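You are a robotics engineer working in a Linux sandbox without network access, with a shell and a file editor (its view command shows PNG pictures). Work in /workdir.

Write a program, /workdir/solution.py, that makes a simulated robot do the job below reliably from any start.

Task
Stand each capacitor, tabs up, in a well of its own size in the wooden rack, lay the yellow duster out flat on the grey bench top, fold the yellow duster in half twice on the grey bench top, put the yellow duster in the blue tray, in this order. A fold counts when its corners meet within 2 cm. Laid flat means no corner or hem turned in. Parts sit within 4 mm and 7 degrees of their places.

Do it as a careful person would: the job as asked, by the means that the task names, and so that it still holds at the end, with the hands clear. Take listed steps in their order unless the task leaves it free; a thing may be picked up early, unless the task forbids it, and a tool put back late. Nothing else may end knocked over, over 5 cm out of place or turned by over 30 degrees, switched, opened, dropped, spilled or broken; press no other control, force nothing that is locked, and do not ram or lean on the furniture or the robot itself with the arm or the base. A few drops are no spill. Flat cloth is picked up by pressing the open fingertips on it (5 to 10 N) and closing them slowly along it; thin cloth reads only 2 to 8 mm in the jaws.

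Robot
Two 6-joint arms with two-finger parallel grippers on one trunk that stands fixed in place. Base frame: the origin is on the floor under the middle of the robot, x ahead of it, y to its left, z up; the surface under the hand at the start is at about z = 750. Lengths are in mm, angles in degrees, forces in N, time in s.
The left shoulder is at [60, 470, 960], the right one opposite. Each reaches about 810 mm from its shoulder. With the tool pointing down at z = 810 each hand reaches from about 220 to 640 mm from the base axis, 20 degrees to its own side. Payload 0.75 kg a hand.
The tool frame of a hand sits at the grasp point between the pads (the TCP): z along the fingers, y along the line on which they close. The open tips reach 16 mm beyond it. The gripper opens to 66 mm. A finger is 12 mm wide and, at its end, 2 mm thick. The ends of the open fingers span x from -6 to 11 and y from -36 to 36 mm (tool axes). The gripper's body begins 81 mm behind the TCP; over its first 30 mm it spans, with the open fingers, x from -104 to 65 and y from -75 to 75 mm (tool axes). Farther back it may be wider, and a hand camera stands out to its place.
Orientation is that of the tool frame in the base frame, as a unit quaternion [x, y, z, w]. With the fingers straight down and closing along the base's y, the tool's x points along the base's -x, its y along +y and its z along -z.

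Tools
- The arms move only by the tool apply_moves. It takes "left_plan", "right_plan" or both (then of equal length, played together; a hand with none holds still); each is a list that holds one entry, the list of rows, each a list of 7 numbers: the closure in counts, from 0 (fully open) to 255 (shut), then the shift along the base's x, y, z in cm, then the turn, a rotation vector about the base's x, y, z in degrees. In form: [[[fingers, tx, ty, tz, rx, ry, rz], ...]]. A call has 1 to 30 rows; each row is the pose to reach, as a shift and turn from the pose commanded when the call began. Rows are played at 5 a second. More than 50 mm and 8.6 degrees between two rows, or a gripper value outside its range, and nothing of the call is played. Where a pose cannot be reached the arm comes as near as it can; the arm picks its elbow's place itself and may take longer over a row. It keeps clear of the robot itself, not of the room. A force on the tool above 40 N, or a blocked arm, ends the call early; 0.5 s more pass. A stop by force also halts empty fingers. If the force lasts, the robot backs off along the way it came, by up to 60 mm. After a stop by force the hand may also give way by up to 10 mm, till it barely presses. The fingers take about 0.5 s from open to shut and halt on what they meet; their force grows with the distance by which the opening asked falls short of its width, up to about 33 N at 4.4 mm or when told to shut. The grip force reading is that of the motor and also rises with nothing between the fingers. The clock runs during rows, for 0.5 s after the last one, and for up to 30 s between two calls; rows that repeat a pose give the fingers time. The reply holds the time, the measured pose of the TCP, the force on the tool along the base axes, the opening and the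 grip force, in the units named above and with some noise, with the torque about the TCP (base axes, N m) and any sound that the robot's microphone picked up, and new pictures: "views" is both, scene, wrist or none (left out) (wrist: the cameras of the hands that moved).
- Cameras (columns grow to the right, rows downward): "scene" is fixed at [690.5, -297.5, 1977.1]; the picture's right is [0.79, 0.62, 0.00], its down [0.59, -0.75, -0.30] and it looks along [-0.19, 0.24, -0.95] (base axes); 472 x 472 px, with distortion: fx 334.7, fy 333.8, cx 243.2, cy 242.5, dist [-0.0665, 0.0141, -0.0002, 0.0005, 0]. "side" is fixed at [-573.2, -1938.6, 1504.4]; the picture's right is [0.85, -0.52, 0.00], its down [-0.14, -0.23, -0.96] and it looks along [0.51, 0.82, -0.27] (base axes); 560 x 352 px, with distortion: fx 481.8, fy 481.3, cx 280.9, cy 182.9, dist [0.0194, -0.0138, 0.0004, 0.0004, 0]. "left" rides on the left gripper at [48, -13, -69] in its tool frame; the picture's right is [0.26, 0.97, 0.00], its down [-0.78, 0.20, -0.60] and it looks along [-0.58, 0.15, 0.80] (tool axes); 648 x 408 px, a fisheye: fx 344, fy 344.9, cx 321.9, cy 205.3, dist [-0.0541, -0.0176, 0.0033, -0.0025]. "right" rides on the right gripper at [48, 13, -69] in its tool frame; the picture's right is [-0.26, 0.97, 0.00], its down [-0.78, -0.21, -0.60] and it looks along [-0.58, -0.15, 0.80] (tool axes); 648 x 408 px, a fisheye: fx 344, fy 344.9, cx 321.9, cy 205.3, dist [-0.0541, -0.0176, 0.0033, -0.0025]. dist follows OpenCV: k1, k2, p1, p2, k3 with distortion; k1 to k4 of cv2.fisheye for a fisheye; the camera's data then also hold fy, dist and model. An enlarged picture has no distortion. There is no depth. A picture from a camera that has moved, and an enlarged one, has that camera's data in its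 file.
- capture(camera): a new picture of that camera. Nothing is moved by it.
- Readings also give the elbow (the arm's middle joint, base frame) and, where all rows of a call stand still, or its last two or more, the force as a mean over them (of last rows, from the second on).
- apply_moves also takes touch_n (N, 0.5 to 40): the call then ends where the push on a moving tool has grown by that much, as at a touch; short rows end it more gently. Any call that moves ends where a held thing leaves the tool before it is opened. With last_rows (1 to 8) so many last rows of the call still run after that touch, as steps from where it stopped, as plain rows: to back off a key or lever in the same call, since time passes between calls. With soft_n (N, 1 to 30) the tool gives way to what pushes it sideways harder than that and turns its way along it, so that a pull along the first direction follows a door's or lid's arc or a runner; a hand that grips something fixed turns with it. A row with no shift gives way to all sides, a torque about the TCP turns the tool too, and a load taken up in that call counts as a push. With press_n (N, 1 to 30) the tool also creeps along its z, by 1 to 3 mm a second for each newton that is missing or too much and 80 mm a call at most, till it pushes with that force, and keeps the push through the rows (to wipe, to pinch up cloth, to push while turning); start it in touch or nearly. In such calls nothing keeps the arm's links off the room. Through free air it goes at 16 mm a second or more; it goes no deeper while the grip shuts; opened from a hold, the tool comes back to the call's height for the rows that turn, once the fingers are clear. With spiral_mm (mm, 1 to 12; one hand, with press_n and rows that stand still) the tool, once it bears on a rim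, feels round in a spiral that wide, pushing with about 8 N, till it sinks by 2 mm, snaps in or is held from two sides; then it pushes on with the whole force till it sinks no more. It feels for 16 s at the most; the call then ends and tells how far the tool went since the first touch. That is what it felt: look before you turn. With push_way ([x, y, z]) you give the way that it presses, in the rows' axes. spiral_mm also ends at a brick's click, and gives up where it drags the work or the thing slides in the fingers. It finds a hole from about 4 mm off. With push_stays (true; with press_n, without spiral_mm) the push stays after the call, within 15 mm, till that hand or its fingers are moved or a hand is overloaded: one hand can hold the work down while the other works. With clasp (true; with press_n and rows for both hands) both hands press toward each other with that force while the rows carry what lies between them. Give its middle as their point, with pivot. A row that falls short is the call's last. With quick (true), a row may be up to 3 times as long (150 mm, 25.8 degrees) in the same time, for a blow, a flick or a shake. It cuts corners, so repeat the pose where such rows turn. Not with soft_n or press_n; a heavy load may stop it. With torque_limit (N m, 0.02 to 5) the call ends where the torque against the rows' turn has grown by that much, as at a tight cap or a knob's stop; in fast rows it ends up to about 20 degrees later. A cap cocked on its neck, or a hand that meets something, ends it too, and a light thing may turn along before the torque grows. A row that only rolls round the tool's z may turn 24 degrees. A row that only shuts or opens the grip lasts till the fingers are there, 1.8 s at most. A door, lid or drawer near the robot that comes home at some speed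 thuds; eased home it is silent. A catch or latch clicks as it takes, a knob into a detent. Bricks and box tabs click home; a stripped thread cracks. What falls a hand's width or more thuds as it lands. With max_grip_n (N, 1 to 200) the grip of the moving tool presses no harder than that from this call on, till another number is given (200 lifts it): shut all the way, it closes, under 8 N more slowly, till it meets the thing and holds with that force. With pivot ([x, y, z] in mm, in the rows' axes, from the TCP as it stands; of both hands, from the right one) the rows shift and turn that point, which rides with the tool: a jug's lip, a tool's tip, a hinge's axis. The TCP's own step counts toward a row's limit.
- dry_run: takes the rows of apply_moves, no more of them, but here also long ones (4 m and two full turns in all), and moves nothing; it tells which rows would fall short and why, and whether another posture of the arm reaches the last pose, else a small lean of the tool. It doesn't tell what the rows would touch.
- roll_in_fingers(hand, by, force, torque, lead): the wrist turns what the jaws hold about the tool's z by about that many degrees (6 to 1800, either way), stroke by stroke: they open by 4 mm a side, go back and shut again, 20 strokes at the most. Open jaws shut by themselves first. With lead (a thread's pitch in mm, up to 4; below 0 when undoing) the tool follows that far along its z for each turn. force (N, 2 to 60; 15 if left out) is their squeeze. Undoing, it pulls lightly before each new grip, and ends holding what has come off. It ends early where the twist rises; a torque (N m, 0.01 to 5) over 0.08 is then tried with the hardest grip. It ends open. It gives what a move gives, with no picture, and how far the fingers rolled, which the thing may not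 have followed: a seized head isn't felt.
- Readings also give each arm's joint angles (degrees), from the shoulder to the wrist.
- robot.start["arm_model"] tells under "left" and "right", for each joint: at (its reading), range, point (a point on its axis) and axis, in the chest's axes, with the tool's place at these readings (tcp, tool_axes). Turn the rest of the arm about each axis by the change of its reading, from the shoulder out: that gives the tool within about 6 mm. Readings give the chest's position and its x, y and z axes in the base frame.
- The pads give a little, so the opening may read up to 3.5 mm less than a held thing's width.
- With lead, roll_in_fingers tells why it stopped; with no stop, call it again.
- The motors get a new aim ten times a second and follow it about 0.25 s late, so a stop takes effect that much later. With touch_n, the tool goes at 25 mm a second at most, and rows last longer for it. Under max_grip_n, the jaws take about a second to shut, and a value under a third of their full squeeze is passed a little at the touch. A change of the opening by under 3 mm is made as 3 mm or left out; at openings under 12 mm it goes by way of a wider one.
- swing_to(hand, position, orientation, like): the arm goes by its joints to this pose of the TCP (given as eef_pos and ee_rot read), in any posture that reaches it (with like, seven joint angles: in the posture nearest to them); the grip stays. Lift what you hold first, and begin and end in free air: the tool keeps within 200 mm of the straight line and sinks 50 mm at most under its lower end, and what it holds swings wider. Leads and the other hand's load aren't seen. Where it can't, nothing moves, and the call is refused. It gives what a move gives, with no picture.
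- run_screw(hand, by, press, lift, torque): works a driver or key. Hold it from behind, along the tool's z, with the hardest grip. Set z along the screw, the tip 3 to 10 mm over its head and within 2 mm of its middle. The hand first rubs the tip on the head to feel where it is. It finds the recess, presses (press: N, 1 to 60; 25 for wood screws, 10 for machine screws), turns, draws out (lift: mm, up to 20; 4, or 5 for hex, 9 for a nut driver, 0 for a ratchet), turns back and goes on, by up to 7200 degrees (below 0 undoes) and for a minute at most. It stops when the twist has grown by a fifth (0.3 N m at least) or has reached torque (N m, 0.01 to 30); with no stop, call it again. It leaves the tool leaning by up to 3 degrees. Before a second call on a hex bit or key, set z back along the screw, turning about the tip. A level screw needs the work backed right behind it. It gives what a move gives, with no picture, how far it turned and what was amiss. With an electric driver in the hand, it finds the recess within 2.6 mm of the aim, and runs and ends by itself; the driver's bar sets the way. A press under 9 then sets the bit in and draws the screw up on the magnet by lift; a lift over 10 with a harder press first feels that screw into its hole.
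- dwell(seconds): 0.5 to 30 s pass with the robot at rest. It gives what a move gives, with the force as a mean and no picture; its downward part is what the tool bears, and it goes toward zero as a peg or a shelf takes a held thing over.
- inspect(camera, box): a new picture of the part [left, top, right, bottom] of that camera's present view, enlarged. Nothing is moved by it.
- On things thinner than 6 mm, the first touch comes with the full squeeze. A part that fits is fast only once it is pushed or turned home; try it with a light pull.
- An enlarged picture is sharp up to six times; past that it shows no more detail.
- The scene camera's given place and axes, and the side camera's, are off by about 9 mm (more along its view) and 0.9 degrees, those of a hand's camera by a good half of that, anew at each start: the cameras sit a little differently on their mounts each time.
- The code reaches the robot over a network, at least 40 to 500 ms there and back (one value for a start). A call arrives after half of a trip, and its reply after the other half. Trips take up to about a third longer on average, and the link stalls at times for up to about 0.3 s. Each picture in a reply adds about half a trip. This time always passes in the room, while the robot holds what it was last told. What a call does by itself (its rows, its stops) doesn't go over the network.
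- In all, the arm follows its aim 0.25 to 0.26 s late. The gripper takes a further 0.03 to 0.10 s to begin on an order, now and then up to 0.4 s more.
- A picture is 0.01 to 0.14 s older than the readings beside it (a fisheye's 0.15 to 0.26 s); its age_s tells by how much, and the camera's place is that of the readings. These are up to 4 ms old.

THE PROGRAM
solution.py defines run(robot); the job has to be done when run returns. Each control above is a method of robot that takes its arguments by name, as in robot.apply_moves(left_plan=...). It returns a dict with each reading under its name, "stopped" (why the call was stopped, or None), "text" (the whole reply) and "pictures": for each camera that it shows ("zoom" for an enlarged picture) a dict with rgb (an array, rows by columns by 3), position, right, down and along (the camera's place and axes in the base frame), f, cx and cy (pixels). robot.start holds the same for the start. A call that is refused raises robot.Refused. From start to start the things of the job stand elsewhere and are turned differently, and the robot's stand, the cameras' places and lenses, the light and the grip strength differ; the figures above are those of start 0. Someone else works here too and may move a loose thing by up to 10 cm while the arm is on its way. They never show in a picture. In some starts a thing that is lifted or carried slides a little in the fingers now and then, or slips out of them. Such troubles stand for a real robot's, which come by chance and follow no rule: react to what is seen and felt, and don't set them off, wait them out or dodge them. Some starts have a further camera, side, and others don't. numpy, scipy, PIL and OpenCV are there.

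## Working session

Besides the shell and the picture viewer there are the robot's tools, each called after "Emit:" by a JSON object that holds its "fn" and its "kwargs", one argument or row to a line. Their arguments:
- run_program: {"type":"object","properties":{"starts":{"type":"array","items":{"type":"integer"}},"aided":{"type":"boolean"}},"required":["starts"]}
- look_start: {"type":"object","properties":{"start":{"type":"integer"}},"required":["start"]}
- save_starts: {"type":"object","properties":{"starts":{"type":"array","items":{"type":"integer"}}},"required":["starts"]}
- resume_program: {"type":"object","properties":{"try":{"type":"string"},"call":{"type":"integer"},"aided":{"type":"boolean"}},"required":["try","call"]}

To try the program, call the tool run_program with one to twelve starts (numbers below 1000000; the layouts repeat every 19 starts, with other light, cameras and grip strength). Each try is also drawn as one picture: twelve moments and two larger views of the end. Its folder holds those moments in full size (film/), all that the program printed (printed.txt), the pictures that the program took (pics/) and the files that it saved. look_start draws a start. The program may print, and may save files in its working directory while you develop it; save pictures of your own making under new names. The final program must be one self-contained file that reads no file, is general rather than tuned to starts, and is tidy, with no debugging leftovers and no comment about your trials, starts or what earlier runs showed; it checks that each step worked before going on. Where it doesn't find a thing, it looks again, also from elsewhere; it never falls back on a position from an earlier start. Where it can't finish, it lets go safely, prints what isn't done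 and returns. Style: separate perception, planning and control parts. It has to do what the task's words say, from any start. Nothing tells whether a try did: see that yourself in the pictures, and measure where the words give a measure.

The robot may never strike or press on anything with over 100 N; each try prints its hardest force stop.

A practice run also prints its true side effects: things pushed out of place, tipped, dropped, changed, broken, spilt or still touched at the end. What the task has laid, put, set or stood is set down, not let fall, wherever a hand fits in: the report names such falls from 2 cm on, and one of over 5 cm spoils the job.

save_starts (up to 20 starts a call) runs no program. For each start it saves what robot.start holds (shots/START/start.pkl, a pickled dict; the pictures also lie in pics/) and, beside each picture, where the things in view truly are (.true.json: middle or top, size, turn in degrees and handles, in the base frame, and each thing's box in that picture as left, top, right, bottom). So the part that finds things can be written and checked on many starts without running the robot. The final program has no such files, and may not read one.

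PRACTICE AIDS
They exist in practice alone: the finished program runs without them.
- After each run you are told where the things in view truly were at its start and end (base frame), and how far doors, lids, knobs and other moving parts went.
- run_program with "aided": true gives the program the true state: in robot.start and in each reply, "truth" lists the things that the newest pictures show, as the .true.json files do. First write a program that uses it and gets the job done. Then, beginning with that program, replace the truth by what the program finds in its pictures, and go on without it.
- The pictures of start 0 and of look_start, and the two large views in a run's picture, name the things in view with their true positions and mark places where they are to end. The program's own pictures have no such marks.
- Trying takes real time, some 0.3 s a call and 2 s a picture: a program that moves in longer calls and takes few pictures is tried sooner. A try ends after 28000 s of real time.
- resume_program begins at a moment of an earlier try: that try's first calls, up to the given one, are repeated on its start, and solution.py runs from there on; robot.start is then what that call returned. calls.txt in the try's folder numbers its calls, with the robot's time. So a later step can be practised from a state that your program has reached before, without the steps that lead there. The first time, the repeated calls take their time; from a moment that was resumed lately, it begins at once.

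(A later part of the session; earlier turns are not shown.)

```bash
cd /workdir && ls -la . src runs && wc -l src/*.py
```

```text
.:
total 224420
drwxr-xr-x  8 agent agent      4096 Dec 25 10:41 .
drwxr-xr-x 22 root  root       4096 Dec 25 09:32 ..
-rw-r--r--  1 agent agent       949 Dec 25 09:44 an1.py
-rw-r--r--  1 agent agent       852 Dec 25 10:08 an10.py
-rw-r--r--  1 agent agent       579 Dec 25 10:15 an11.py
-rw-r--r--  1 agent agent       599 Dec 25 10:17 an12.py
-rw-r--r--  1 agent agent      1258 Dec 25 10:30 an13.py
-rw-r--r--  1 agent agent      1741 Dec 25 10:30 an14.py
-rw-r--r--  1 agent agent       564 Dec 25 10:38 an15.py
-rw-r--r--  1 agent agent      1708 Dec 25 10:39 an16.py
-rw-r--r--  1 agent agent      1313 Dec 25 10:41 an17.py
-rw-r--r--  1 agent agent      1166 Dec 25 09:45 an2.py
-rw-r--r--  1 agent agent      2078 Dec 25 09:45 an3.py
-rw-r--r--  1 agent agent       890 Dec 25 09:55 an4.py
-rw-r--r--  1 agent agent      1006 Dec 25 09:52 an5.py
-rw-r--r--  1 agent agent      1154 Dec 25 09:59 an6.py
-rw-r--r--  1 agent agent      1226 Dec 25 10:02 an7.py
-rw-r--r--  1 agent agent      1812 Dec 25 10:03 an8.py
-rw-r--r--  1 agent agent      1271 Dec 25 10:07 an9.py
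-rw-r--r--  1 agent agent       321 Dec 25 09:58 build.py
-rw-r--r--  1 agent agent   1032260 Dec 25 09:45 cal.pkl
-rw-r--r--  1 agent agent 114235787 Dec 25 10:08 cal_0.pkl
-rw-r--r--  1 agent agent 114235787 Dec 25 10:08 cal_12.pkl
-rw-r--r--  1 agent agent       921 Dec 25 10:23 dev_c1.py
-rw-r--r--  1 agent agent      2179 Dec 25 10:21 dev_common.py
-rw-r--r--  1 agent agent       926 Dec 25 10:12 dev_ctl.py
-rw-r--r--  1 agent agent      3729 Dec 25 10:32 dev_p1.py
-rw-r--r--  1 agent agent      1232 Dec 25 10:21 dev_survey.py
-rw-r--r--  1 agent agent      5810 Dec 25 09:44 geo.py
-rw-r--r--  1 agent agent     75104 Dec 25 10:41 lib.py
-rw-r--r--  1 agent agent       699 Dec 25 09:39 mont.py
-rw-r--r--  1 agent agent       366 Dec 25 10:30 off.py
drwxr-xr-x  2 agent agent      4096 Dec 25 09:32 pics
drwxr-xr-x 13 agent agent      4096 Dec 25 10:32 runs
drwxr-xr-x 21 agent agent      4096 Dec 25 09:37 shots
-rw-r--r--  1 agent agent     69088 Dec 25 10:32 solution.py
drwxr-xr-x  2 agent agent      4096 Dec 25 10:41 src
drwxr-xr-x  3 agent agent      4096 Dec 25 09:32 start0
drwxr-xr-x  2 agent agent      4096 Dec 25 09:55 v

runs:
total 52
drwxr-xr-x 13 agent agent 4096 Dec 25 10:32 .
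drwxr-xr-x  8 agent agent 4096 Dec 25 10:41 ..
drwxr-xr-x  4 agent agent 4096 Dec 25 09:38 002_start0
drwxr-xr-x  4 agent agent 4096 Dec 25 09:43 003_start0
drwxr-xr-x  4 agent agent 4096 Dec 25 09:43 003_start12
drwxr-xr-x  4 agent agent 4096 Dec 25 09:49 004_start0
drwxr-xr-x  4 agent agent 4096 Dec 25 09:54 005_start0
drwxr-xr-x  4 agent agent 4096 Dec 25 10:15 006_start3
drwxr-xr-x  4 agent agent 4096 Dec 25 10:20 007_start2
drwxr-xr-x  4 agent agent 4096 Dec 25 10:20 007_start5
drwxr-xr-x  4 agent agent 4096 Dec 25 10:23 008_start0
drwxr-xr-x  4 agent agent 4096 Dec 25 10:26 009_start0
drwxr-xr-x  4 agent agent 4096 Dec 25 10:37 010_start0

src:
total 96
drwxr-xr-x 2 agent agent  4096 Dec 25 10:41 .
drwxr-xr-x 8 agent agent  4096 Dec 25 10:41 ..
-rw-r--r-- 1 agent agent  1959 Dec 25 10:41 a_head.py
-rw-r--r-- 1 agent agent 11758 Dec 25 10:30 b_geometry.py
-rw-r--r-- 1 agent agent 13861 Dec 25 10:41 c_perception.py
-rw-r--r-- 1 agent agent  8573 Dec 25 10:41 d_capacitors.py
-rw-r--r-- 1 agent agent  4624 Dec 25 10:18 f_calibration.py
-rw-r--r-- 1 agent agent 11475 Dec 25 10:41 g_planning.py
-rw-r--r-- 1 agent agent 11643 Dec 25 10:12 h_control.py
-rw-r--r-- 1 agent agent  3655 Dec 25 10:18 j_survey.py
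-rw-r--r-- 1 agent agent  7556 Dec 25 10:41 k_racking.py
   51 src/a_head.py
  284 src/b_geometry.py
  282 src/c_perception.py
  156 src/d_capacitors.py
   92 src/f_calibration.py
  239 src/g_planning.py
  237 src/h_control.py
   69 src/j_survey.py
  163 src/k_racking.py
 1573 total
```

```bash
cd /workdir && cat src/a_head.py src/b_geometry.py
```

```text
"""Rack the capacitors, lay the duster out flat, fold it twice and put it in the tray.

Parts of this file: geometry, perception, calibration, planning, control, and the job itself.
Lengths are in mm. Angles are in radians unless a name or a comment says degrees. Poses are 4 x 4 matrices.
"""
import copy
import itertools
from dataclasses import dataclass, field

import cv2
import numpy as np
from scipy.ndimage import map_coordinates
from scipy.optimize import least_squares
from scipy.spatial.transform import Rotation

BENCH_Z = 750.0
BENCH_SIZE = np.array([680.0, 1040.0])
WALL_GAP = 15.0                              # between the bench's left edge and the wall
RACK_SIZE = np.array([230.0, 130.0, 28.0])
RACK_TOP_Z = BENCH_Z + RACK_SIZE[2]
WELL_DEPTH = 20.0
WELL_PLAY = 0.3                              # a well's radius less that of its capacitor
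TRAY_SIZE = np.array([280.0, 230.0, 30.0])
TRAY_FLOOR_Z = BENCH_Z + 4.0
CARD_SIZE = np.array([193.0, 420.0, 265.0])  # the instruction card, which stands like a tent
CARD_RIDGE = 135.0                           # behind its front foot
TAB_HEIGHT = 9.0
TIP_REACH = 16.0                             # of the fingertips beyond the TCP
FULL_OPENING = 66.0
PAD = np.array([2.0, 0.0, 8.0])              # where the fingers bear on a rigid thing, in the tool frame
UP = np.array([0.0, 0.0, 1.0])


@dataclass(frozen=True)
class Kind:
    """A size of capacitor, and the place of its two wells along the rack."""
    name: str
    radius: float
    height: float
    lid: float                               # radius of the dark disc that bears the tabs
    well_x: float


KINDS = (Kind('blue', 12.5, 55.0, 10.2, -87.5), Kind('white', 15.0, 62.0, 12.7, -33.5),
         Kind('silver', 17.5, 70.0, 15.2, 24.5), Kind('black', 20.0, 76.7, 20.0, 86.5))
WELLS = tuple((kind, np.array([kind.well_x, y, 0.0])) for kind in KINDS for y in (35.5, -22.5))


class Trouble(Exception):
    """A step could not be done."""


# ======================================================================================================
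# Geometry
# ======================================================================================================

def unit(vector):
    vector = np.asarray(vector, float)
    return vector / (np.linalg.norm(vector, axis=-1, keepdims=True) + 1e-12)


def turn(rotation_vector):
    return cv2.Rodrigues(np.asarray(rotation_vector, float))[0]


def turn_vector(matrix):
    return Rotation.from_matrix(matrix).as_rotvec()


def nearest_turn(matrix):
    u, _, vt = np.linalg.svd(np.asarray(matrix, float))
    return u @ vt


def make_pose(position=(0, 0, 0), axes=np.eye(3)):
    pose = np.eye(4)
    pose[:3, :3], pose[:3, 3] = axes, position
    return pose


def small_pose(change):
    """The pose of a shift (mm) and a rotation vector (degrees)."""
    return make_pose(change[:3], turn(np.radians(change[3:6])))


def pose_change(pose):
    return np.r_[pose[:3, 3], np.degrees(turn_vector(pose[:3, :3]))]


def level_pose(x, y, z, yaw):
    return make_pose((x, y, z), turn((0, 0, yaw)))


def yaw_of(pose):
    return np.arctan2(pose[1, 0], pose[0, 0])


def inverse(pose):
    return make_pose(-pose[:3, :3].T @ pose[:3, 3], pose[:3, :3].T)


def carry(pose, points):
    return np.asarray(points, float) @ pose[:3, :3].T + pose[:3, 3]


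def shifted(pose, shift):
    return make_pose(pose[:3, 3] + shift, pose[:3, :3])


def lifted(pose, height):
    return shifted(pose, height * UP)


def blend(first, second, share):
    swing = turn_vector(second[:3, :3] @ first[:3, :3].T)
    return make_pose(first[:3, 3] + share * (second[:3, 3] - first[:3, 3]), turn(share * swing) @ first[:3, :3])


def tool_axes(yaw=0.0, lean=0.0, roll=0.0):
    """Fingers down with the camera facing `yaw`, the tips swung forward by `lean` and to the left by `roll` (degrees)."""
    yaw, lean, roll = np.radians([yaw, lean, roll])
    return turn((0, 0, yaw)) @ turn((0, -lean, 0)) @ turn((roll, 0, 0)) @ np.diag([-1.0, 1.0, -1.0])


def heading(angle):
    return np.stack([np.cos(angle), np.sin(angle), np.zeros_like(angle)], -1)


def bearing(vector):
    return np.arctan2(vector[1], vector[0])


def wrapped(angle, period=2 * np.pi):
    return (angle + period / 2) % period - period / 2


def at_height(points, z):
    points = np.asarray(points, float)
    return np.concatenate([points[..., :2], np.broadcast_to(z, points.shape[:-1])[..., None]], -1)


def flat_distance(first, second):
    return np.linalg.norm(np.asarray(first)[..., :2] - np.asarray(second)[..., :2], axis=-1)


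def box_corners(size):
    """The four corners of a rectangle about the origin, anticlockwise."""
    return np.array([[1, 1, 0], [-1, 1, 0], [-1, -1, 0], [1, -1, 0]]) * np.r_[size[:2], 0] / 2


def outside(gaps):
    """Signed distance from a solid, given the distances past each of its perpendicular faces."""
    return np.linalg.norm(np.maximum(gaps, 0), axis=-1) + np.minimum(gaps.max(-1), 0)


class View:
    """A picture and the camera that took it; `pose` has the picture's right, down and along as its axes."""

    def __init__(self, picture):
        self.rgb = np.asarray(picture['rgb'], np.float32)
        axes = nearest_turn(np.array([picture['right'], picture['down'], picture['along']]).T)
        self.pose = make_pose(picture['position'], axes)
        self.focal = np.array([picture['f'], picture.get('fy', picture['f'])])
        self.centre = np.array([picture['cx'], picture['cy']])
        self.model = picture.get('model')
        self.dist = np.asarray(picture.get('dist', ()), float)
        self.size = np.array(self.rgb.shape[1::-1])

    @property
    def position(self):
        return self.pose[:3, 3]

    def placed(self, pose):
        view = copy.copy(self)
        view.pose = pose
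        return view

    def _distort(self, local):
        k = self.dist
        if self.model == 'fisheye':
            radius = np.hypot(local[..., 0], local[..., 1]) + 1e-9
            angle = np.arctan2(radius, local[..., 2])
            a2 = np.minimum(angle, 1.25) ** 2
            return local[..., :2] * (angle * (1 + a2 * (k[0] + a2 * (k[1] + a2 * (k[2] + a2 * k[3])))) / radius)[..., None]
        flat = local[..., :2] / np.maximum(local[..., 2:], 1e-3)
        if self.model is None:
            return flat
        x, y = flat[..., 0], flat[..., 1]
        r2 = np.minimum(x * x + y * y, 2.0)
        gain = 1 + r2 * (k[0] + r2 * (k[1] + r2 * k[4]))
        return np.stack([x * gain + 2 * k[2] * x * y + k[3] * (r2 + 2 * x * x),
                         y * gain + k[2] * (r2 + 2 * y * y) + 2 * k[3] * x * y], -1)

    def project(self, points):
        local = (np.asarray(points, float) - self.position) @ self.pose[:3, :3]
        return self._distort(local) * self.focal + self.centre

    def rays(self, pixels):
        wanted = (np.asarray(pixels, float) - self.centre) / self.focal
        guess = wanted.copy()
        for _ in range(12):
            if self.model == 'fisheye':
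                angle = np.linalg.norm(guess, axis=-1, keepdims=True) + 1e-9
                local = np.concatenate([guess / angle * np.sin(angle), np.cos(angle)], -1)
            else:
                local = at_height(guess, 1.0)
            guess = guess + wanted - self._distort(local)
        return unit(local) @ self.pose[:3, :3].T

    def on_level(self, pixels, z):
        rays = self.rays(pixels)
        return self.position + rays * ((z - self.position[2]) / np.minimum(rays[..., 2], -1e-3))[..., None]

    def shows(self, points, margin=2):
        pixels = self.project(points)
        return np.all((pixels >= margin) & (pixels <= self.size - 1 - margin), -1)

    def sample(self, points, image=None):
        """The image's values at a two-dimensional array of points; zero outside of the picture."""
        pixels = np.clip(self.project(points), -9, 9999).astype(np.float32)
        image = self.rgb if image is None else np.asarray(image, np.float32)
        return cv2.remap(image, pixels[..., 0], pixels[..., 1], cv2.INTER_LINEAR)

    def covered_by(self, points):
        """Mask of the picture's part within the outline of these points."""
        mask = np.zeros(self.rgb.shape[:2], np.uint8)
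        pixels = np.clip(self.project(points), -5000, 5000).reshape(-1, 2)
        cv2.fillConvexPoly(mask, cv2.convexHull(np.round(pixels).astype(np.int32)), 1)
        return mask > 0

    def box_round(self, points, least=40):
        """A square part of the picture that holds these points, as far as it can."""
        pixels = np.clip(self.project(points).reshape(-1, 2), 0, self.size)
        half = np.clip(np.ptp(pixels, axis=0).max() / 2, least, self.size.min() / 2 - 1)
        middle = np.clip((pixels.min(0) + pixels.max(0)) / 2, half, self.size - half)
        return [int(value) for value in np.r_[middle - half, middle + half]]


class Grid:
    """A level raster of points; columns run along its own x and rows along its own y."""

    def __init__(self, pose, size, step):
        self.pose, self.step = pose, step
        self.half = np.round(np.asarray(size[:2], float) / 2 / step)
        x, y = np.meshgrid(*(np.arange(-half, half + 1) * step for half in self.half))
        self.local = np.stack([x, y, np.zeros_like(x)], -1)
        self.points = carry(pose, self.local)

    def point(self, cells):
        return carry(self.pose, at_height((np.asarray(cells, float) - self.half) * self.step, 0.0))

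    def cell(self, points):
        return carry(inverse(self.pose), points)[..., :2] / self.step + self.half


class Chain:
    """The six moving joints of an arm, as the robot describes them."""
    JOINTS = [0, 1, 3, 4, 5, 6]

    def __init__(self, model, chest):
        self.zero = np.radians(np.array(model['at'])[self.JOINTS])
        self.limits = np.radians(np.array(model['range'])[self.JOINTS])
        self.points = np.array(model['point'])[self.JOINTS] + chest
        self.axes = unit(np.array(model['axis'])[self.JOINTS])
        self.tool = make_pose(np.array(model['tcp']) + chest, nearest_turn(np.array(model['tool_axes']).T))
        self.shoulder = self.points[1]

    def forward(self, joints):
        """The tool's pose, the Jacobian and a point on each joint's axis."""
        pose, axes, points = np.eye(4), np.empty((6, 3)), np.empty((6, 3))
        for i in range(6):
            axes[i], points[i] = pose[:3, :3] @ self.axes[i], carry(pose, self.points[i])
            swing = turn(self.axes[i] * (joints[i] - self.zero[i]))
            pose = pose @ make_pose(self.points[i] - swing @ self.points[i], swing)
        pose = pose @ self.tool
        return pose, np.vstack([np.cross(axes, pose[:3, 3] - points).T, axes.T]), points

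    def pose(self, joints):
        return self.forward(joints)[0]

    def weight_torques(self, joints):
        """Roughly what each joint bears of the arm's own weight (N m)."""
        _, jacobian, points = self.forward(joints)
        links = ((1, 1.3, (points[1] + points[2]) / 2), (2, 1.2, (points[2] + points[4]) / 2),
                 (3, 0.6, points[4]), (4, 1.0, points[5]))
        torques = np.zeros(6)
        for last, mass, middle in links:
            moments = np.cross((middle - points[:last + 1]) / 1000, -9.81 * mass * UP)
            torques[:last + 1] += np.sum(moments * jacobian[3:, :last + 1].T, 1)
        return torques

    def backward(self, pose, seed):
        """The joints near `seed` that give this pose, or None."""
        joints = np.array(seed, float)
        for _ in range(40):
            reached, jacobian, _ = self.forward(joints)
            miss = np.r_[pose[:3, 3] - reached[:3, 3], 200 * turn_vector(pose[:3, :3] @ reached[:3, :3].T)]
            if np.abs(miss).max() < 0.02:
                return joints
            jacobian[3:] *= 200
            step = np.linalg.solve(jacobian.T @ jacobian + 4 * np.eye(6), jacobian.T @ miss)
            joints += step * min(1.0, 0.4 / np.abs(step).max())
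        return None

    def direct(self, pose):
        """The joints for this pose with the elbow up and the wrist bent down, or None; limits aren't checked."""
        wrist = carry(pose @ inverse(self.tool), self.points[4])
        upper, fore = self.points[2] - self.shoulder, self.points[4] - self.points[2]
        lengths = np.linalg.norm(upper), np.linalg.norm(fore), np.linalg.norm(wrist - self.shoulder)
        if not 60 < lengths[2] < lengths[0] + lengths[1] - 1:
            return None

        def slopes(a, b, reach):
            rise = np.arcsin(reach[2] / np.linalg.norm(reach))
            c = np.linalg.norm(reach)
            return rise + np.arccos((a * a + c * c - b * b) / (2 * a * c)), np.arccos((a * a + b * b - c * c) / (2 * a * b))

        was, now = self.points[4] - self.shoulder, wrist - self.shoulder
        (raised_was, bend_was), (raised, bend) = slopes(*lengths[:2], was), slopes(*lengths[:2], now)
        joints = self.zero.copy()
        joints[:3] += [wrapped(bearing(now) - bearing(was)) * self.axes[0, 2], raised_was - raised, bend_was - bend]
        joints[3:] = 0.0
        straight, jacobian, _ = self.forward(joints)
        roll, pitch, spin = jacobian[3:, 3:].T
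        frame = np.array([roll, pitch, np.cross(roll, pitch)]).T
        wanted = nearest_turn(frame.T @ pose[:3, :3] @ straight[:3, :3].T @ frame)
        bent = np.arccos(np.clip(wanted[0, 0], -1, 1))
        joints[3:] = (np.arctan2(wanted[1, 0], -wanted[2, 0]), bent,
                      np.arctan2(wanted[0, 1], wanted[0, 2]) * np.sign(roll @ spin))
        return self.backward(pose, joints)

    def margin(self, joints):
        """How far the nearest joint is from its limit."""
        return min(np.min(joints - self.limits[:, 0]), np.min(self.limits[:, 1] - joints))
```

```bash
cd /workdir && cat src/c_perception.py
```

```text
# ======================================================================================================
# Perception: colours, edges, and the fixed things
# ======================================================================================================

GREY = 128.0                                  # pictures are balanced to show the bench at this level
FINGER_LEVEL = 90.0
FINGER_CORNER = np.array([7.0, 33.3, 16.0])   # of an open finger, in the tool frame


def bench_colour(view, former=None):
    """The colour in which this picture shows the bench top, or `former` if it shows too little of it."""
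    colours = view.sample(Grid(level_pose(560, 115, BENCH_Z, 0), (600, 960), 6).points).reshape(-1, 3)
    colours = colours[colours.min(1) > 50] if former is None else view.rgb[::4, ::4].reshape(-1, 3)
    guess = np.array([0.99, 1.0, 0.92]) if former is None else former / former[1]
    colours = colours[(colours[:, 1] > 70) & (colours[:, 1] < 225)]
    for tolerance in ((0.13, 0.06, 0.035) if former is None else (0.035,)):
        alike = colours[np.abs(colours / colours[:, 1:2] - guess).max(1) < tolerance]
        if len(alike) < 300:
            return guess * GREY if former is None else former
        colour = np.median(alike, 0)
        guess = colour / colour[1]
    return colour if former is None else former / former[1] * colour[1]


def ramp(value, low, high):
    return np.clip((value - low) / (high - low), 0, 1)


def shares(rgb):
    """Green and blue as shares of red."""
    return rgb[..., 1] / (rgb[..., 0] + 1), rgb[..., 2] / (rgb[..., 0] + 1)


def bright_wood(rgb):
    green, blue = shares(rgb)
    return ramp(rgb[..., 0], 95, 135) * ramp(-np.abs(blue - 0.53), -0.2, -0.12) * ramp(-np.abs(green - 0.77), -0.14, -0.08)


def bench_grey(rgb):
    level = rgb.mean(-1)
    return ramp(-np.ptp(rgb, axis=-1) / (level + 1), -0.075, -0.04) * ramp(level, 65, 90) * ramp(-level, -190, -165)


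def blueness(rgb):
    return (rgb[..., 2] - rgb[..., 0]) / (rgb[..., 2] + rgb[..., 0] + 20)


def smooth(image, sigma):
    return cv2.GaussianBlur(np.asarray(image, np.float32), (0, 0), sigma)


def softened(misses, scale):
    """Misses whose squares grow only slowly past `scale`, so that stray ones count little."""
    return np.sign(misses) * scale * np.sqrt(np.log1p((misses / scale) ** 2))


def values_at(image, pixels, outside=np.nan):
    where = [pixels[..., 1], pixels[..., 0]]
    if image.ndim == 2:
        return map_coordinates(np.asarray(image, np.float32), where, order=1, cval=outside)
    return np.stack([values_at(image[..., i], pixels, outside) for i in range(image.shape[2])], -1)


@dataclass
class Edges:
    """Where a picture shows the edges of a model."""
    pixels: np.ndarray
    normals: np.ndarray
    found: np.ndarray
    before: np.ndarray
    after: np.ndarray

    def misses(self, view, points):
        return np.sum((view.project(points[self.found]) - self.pixels[self.found]) * self.normals[self.found], 1)


def snap_to_edges(view, points, tangents, outwards, reach, step_of, least):
    """Searches `reach` mm across each model edge for the greatest `step_of(inner colour, outer colour)`."""
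    pixels = view.project(points)
    along = unit(view.project(points + 0.3 * tangents) - pixels)
    normals = np.stack([along[:, 1], -along[:, 0]], 1)
    normals *= np.sign(np.sum(normals * (view.project(points + 0.3 * outwards) - pixels), 1))[:, None]
    span = max(2.0, reach * view.focal[0] / np.median(np.linalg.norm(points - view.position, axis=1)))
    offsets = np.arange(-span - 1, span + 1.01, 0.25)
    profiles = values_at(smooth(view.rgb, 0.6), pixels[:, None] + offsets[:, None] * normals[:, None])
    inside = ~np.isnan(profiles).any((1, 2))
    profiles = np.nan_to_num(profiles)
    steps = step_of(profiles[:, :-8], profiles[:, 8:])
    best, rows = steps.argmax(1), np.arange(len(points))
    found = inside & (best > 0) & (best < steps.shape[1] - 1) & (steps[rows, best] > least)
    best = np.clip(best, 1, steps.shape[1] - 2)
    low, top, high = (steps[rows, best + i] for i in (-1, 0, 1))
    offset = offsets[best + 4] + 0.25 * np.clip(0.5 * (low - high) / (low - 2 * top + high - 1e-9), -1, 1)
    return Edges(pixels + offset[:, None] * normals, normals, found, profiles[rows, best], profiles[rows, best + 8])


def circle(radius, count):
    """Points, tangents and outward directions."""
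    outwards = heading(np.arange(count) * 2 * np.pi / count)
    return radius * outwards, np.cross(UP, outwards), outwards


def outline(corners, spacing, trim):
    """Points, tangents and outward directions along the sides of an anticlockwise polygon."""
    points, tangents = [], []
    for first, second in zip(corners, np.roll(corners, -1, 0)):
        lengths = np.arange(trim, np.linalg.norm(second - first) - trim, spacing)
        points.append(first + lengths[:, None] * unit(second - first))
        tangents.append(np.tile(unit(second - first), (len(lengths), 1)))
    tangents = np.vstack(tangents)
    return np.vstack(points), tangents, np.cross(tangents, UP)


def best_match(view, evidence, template, guess, span, yaws):
    """The level pose near `guess` at which `template`, a Grid with weights, gathers the most evidence."""
    grid, weights = template
    best = (-np.inf, None)
    for yaw in yaws:
        area = Grid(guess @ level_pose(0, 0, 0, yaw), 2 * grid.half * grid.step + 2 * span, grid.step)
        scores = cv2.matchTemplate(view.sample(area.points, evidence), weights.astype(np.float32), cv2.TM_CCORR)
        _, score, _, cell = cv2.minMaxLoc(scores)
        if score > best[0]:
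            best = (score, make_pose(area.point(np.array(cell) + grid.half), area.pose[:3, :3]))
    return best[0] / np.abs(weights).sum(), best[1]


def within(points, size, grow=0.0):
    return np.all(np.abs(points[..., :2]) < np.asarray(size[:2]) / 2 + grow, -1)


def rack_template(step):
    grid = Grid(np.eye(4), RACK_SIZE + 30, step)
    weights = np.where(within(grid.local, RACK_SIZE), 1.0, -1.0)
    for kind, centre in WELLS:
        weights[flat_distance(grid.local, centre) < kind.radius] = -2.0
    return grid, weights


def rack_edges():
    """Points, tangents, directions toward the wood, and which of them lie on a well."""
    wells = [circle(kind.radius + WELL_PLAY, 40) for kind, _ in WELLS]
    sides = outline(box_corners(RACK_SIZE), 5, 9)
    points = np.vstack([well[0] + centre for well, (_, centre) in zip(wells, WELLS)] + [sides[0]])
    return (points, np.vstack([well[1] for well in wells] + [sides[1]]),
            np.vstack([well[2] for well in wells] + [-sides[2]]), np.arange(len(points)) < 40 * len(WELLS))


def search_rack(view, guess, span, turns, hidden=None):
    """A rough pose of the rack's top within `span` mm and `turns` degrees of `guess`, with its score."""
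    evidence = 2 * bright_wood(smooth(view.rgb, 0.7)) - 1
    if hidden is not None:
        evidence[hidden] = 0
    _, rough = best_match(view, evidence, rack_template(4), guess, span, np.radians(np.arange(-turns, turns + 1, 4)))
    return best_match(view, evidence, rack_template(2), rough, 8, np.radians(np.arange(-3, 4)))


@dataclass
class Sighting:
    """The rack's pose as one picture shows it, and the weight of each of its six parts."""
    pose: np.ndarray
    information: np.ndarray
    support: int

    @property
    def sure(self):
        return self.support >= 30 and np.linalg.eigvalsh(self.information)[0] > 8


def fit_rack(view, guess, level, hidden=None):
    """The pose of the rack's top from its edges; with `level` it only shifts and turns on the bench."""
    points, tangents, woodward, on_well = rack_edges()
    free = [0, 1, 5] if level else list(range(6))
    pose = guess

    def moved(change):
        full = np.zeros(6)
        full[free] = change[:-1]
        return pose @ small_pose(full)

    for reach in (7, 5, 3.5, 2.2, 1.4):
        world = carry(pose, points)
        edges = snap_to_edges(view, world, tangents @ pose[:3, :3].T, woodward @ pose[:3, :3].T, reach,
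                              lambda inner, outer: outer[..., 0] - inner[..., 0], 15)
        edges.found &= (shares(edges.after)[1] < 0.75) & ((shares(edges.before)[1] < 0.8) | ~on_well)
        edges.found &= on_well | (np.sum(woodward @ pose[:3, :3].T * (world - view.position), 1) < 0)
        if hidden is not None:
            edges.found &= values_at(hidden, edges.pixels, 1) < 0.1
        if edges.found.sum() < 40:
            return None
        fit = least_squares(lambda x: np.r_[edges.misses(view, carry(moved(x), points)) + x[-1], 3 * x[-1], 0.01 * x],
                            np.zeros(len(free) + 1), loss='cauchy', f_scale=max(0.3, reach / 6))
        pose = moved(fit.x)
    good = np.abs(fit.fun[:edges.found.sum()]) < 0.6
    if good.sum() < 40 or good.mean() < 0.6:
        return None
    spread = np.linalg.inv(fit.jac.T @ fit.jac)[:-1, :-1]
    return Sighting(pose, np.linalg.inv(spread), int((good & on_well[edges.found]).sum()))


def find_bench(view):
    """The pose of the bench top's middle."""
    points, _, outwards = outline(box_corners(BENCH_SIZE), 10, 10)
    colours, grey = smooth(view.rgb, 0.7), bench_grey(smooth(view.rgb, 0.7))
    shifts = at_height(np.array(list(itertools.product(np.arange(420, 700, 3.0), np.arange(0, 230, 3.0)))), BENCH_Z)
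    inner, outer = (shifts[:, None] + points + side * outwards for side in (-5, 5))
    contrast = ramp(np.linalg.norm(view.sample(inner, colours) - view.sample(outer, colours), axis=-1), 4, 45)
    return make_pose(shifts[np.argmax((contrast * view.sample(inner, grey) * view.shows(outer)).sum(1))])


def find_tray(view, guess, span, turns):
    """The pose of the middle of the tray's rim, or None."""
    grid = Grid(np.eye(4), TRAY_SIZE + 40, 4)
    weights = np.where(within(grid.local, TRAY_SIZE), 1.0, -1.0)
    evidence = 2 * ramp(blueness(view.rgb), 0.12, 0.25) - 1
    score, pose = best_match(view, evidence, (grid, weights), guess, span, np.radians(np.arange(-turns, turns + 1, 4)))
    if score < 0.15:
        return None
    points, tangents, outwards = outline(box_corners(TRAY_SIZE), 6, 25)
    for reach in (12, 6, 3):
        world, axes = carry(pose, points), pose[:3, :3].T
        edges = snap_to_edges(view, world, tangents @ axes, outwards @ axes, reach,
                              lambda inner, outer: blueness(inner) - blueness(outer), 0.08)
        if edges.found.sum() < 30:
            return None
        # A wall that faces the camera hides the rim's outer edge, and ends at its own foot.
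        facing = np.sum(outwards @ axes * (view.position - world), 1) > 0
        seen = points - np.outer(facing, TRAY_SIZE[2] * UP)
        fit = least_squares(lambda x: np.r_[edges.misses(view, carry(pose @ level_pose(x[0], x[1], 0, x[2] / 100),
                                                                      seen + x[3] * outwards)), 0.5 * x[3], 0.01 * x],
                            np.zeros(4), loss='cauchy', f_scale=0.7)
        pose = pose @ level_pose(fit.x[0], fit.x[1], 0, fit.x[2] / 100)
    return pose


def find_card(view, bench):
    """The pose of the middle of the instruction card's front foot, or None."""
    level = view.rgb.mean(-1)
    paper = ramp(level, 145, 180) * ramp(-np.ptp(view.rgb, axis=-1) / (level + 1), -0.25, -0.17)
    grey = bench_grey(smooth(view.rgb, 0.7))
    across, up = np.array([0, CARD_SIZE[1] / 2, 0]), np.array([CARD_RIDGE, 0, CARD_SIZE[2]])
    u, w = np.linspace(-0.97, 0.97, 28)[:, None], np.linspace(0.03, 0.5, 8)[:, None]
    inner = np.vstack([u * across + 0.015 * up, 0.975 * across + w * up, -0.975 * across + w * up])
    outer = np.vstack([u * across - (10, 0, 0), 1.05 * across + w * up, -1.05 * across + w * up])

    def seen(poses, points, image):
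        x, y, yaw = poses.T[:, :, None]
        return view.sample(np.stack([x + np.cos(yaw) * points[:, 0] - np.sin(yaw) * points[:, 1],
                                     y + np.sin(yaw) * points[:, 0] + np.cos(yaw) * points[:, 1],
                                     BENCH_Z + points[:, 2] + 0 * x], -1), image)

    best = np.r_[bench[:2, 3] + (100, 150), 0.0]
    for spans, steps in (((200, 300, 0.6), (5, 20, 0.04)), ((10, 40, 0.04), (2, 3, 0.01))):
        tries = best + np.array(list(itertools.product(*(np.arange(-a, a + b / 2, b) for a, b in zip(spans, steps)))))
        scores = np.concatenate([(seen(part, inner, paper) * seen(part, outer, grey)).mean(1)
                                 for part in np.array_split(tries, 8)])
        best = tries[scores.argmax()]
    return level_pose(best[0], best[1], BENCH_Z, best[2]) if scores.max() > 0.25 else None


def find_fingertips(views):
    """The pixels of the open fingers' two foremost corners; `views` are in the tool frame, before changing backgrounds."""
    view = views[0]
    brightest = np.max([smooth(each.rgb.max(-1), 0.6) for each in views], 0)
    fine = cv2.resize(brightest, None, fx=4, fy=4, interpolation=cv2.INTER_LINEAR)
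    dark = cv2.morphologyEx((fine < FINGER_LEVEL).astype(np.uint8), cv2.MORPH_OPEN, np.ones((3, 3)))
    _, parts = cv2.connectedComponents(dark)
    tips = []
    for side in (-1, 1):
        corner = FINGER_CORNER * (1, side, 1)
        root = np.round(4 * view.project(corner + (0, 12 * side, -22))).astype(int)
        near = parts[max(root[1] - 100, 0):root[1] + 100, max(root[0] - 100, 0):root[0] + 100]
        if not near.any():
            return None
        pixels = (np.argwhere(parts == np.bincount(near[near > 0]).argmax())[:, ::-1] - 1.5) / 4
        pixels = pixels[np.linalg.norm(pixels - view.project(corner), axis=1) < 70]
        if len(pixels) == 0:
            return None
        forward = unit(view.project(corner + (1, -0.8 * side, 1)) - view.project(corner))
        tips.append(pixels[np.argsort(pixels @ forward)[-8:]].mean(0))
    return np.array(tips)
```

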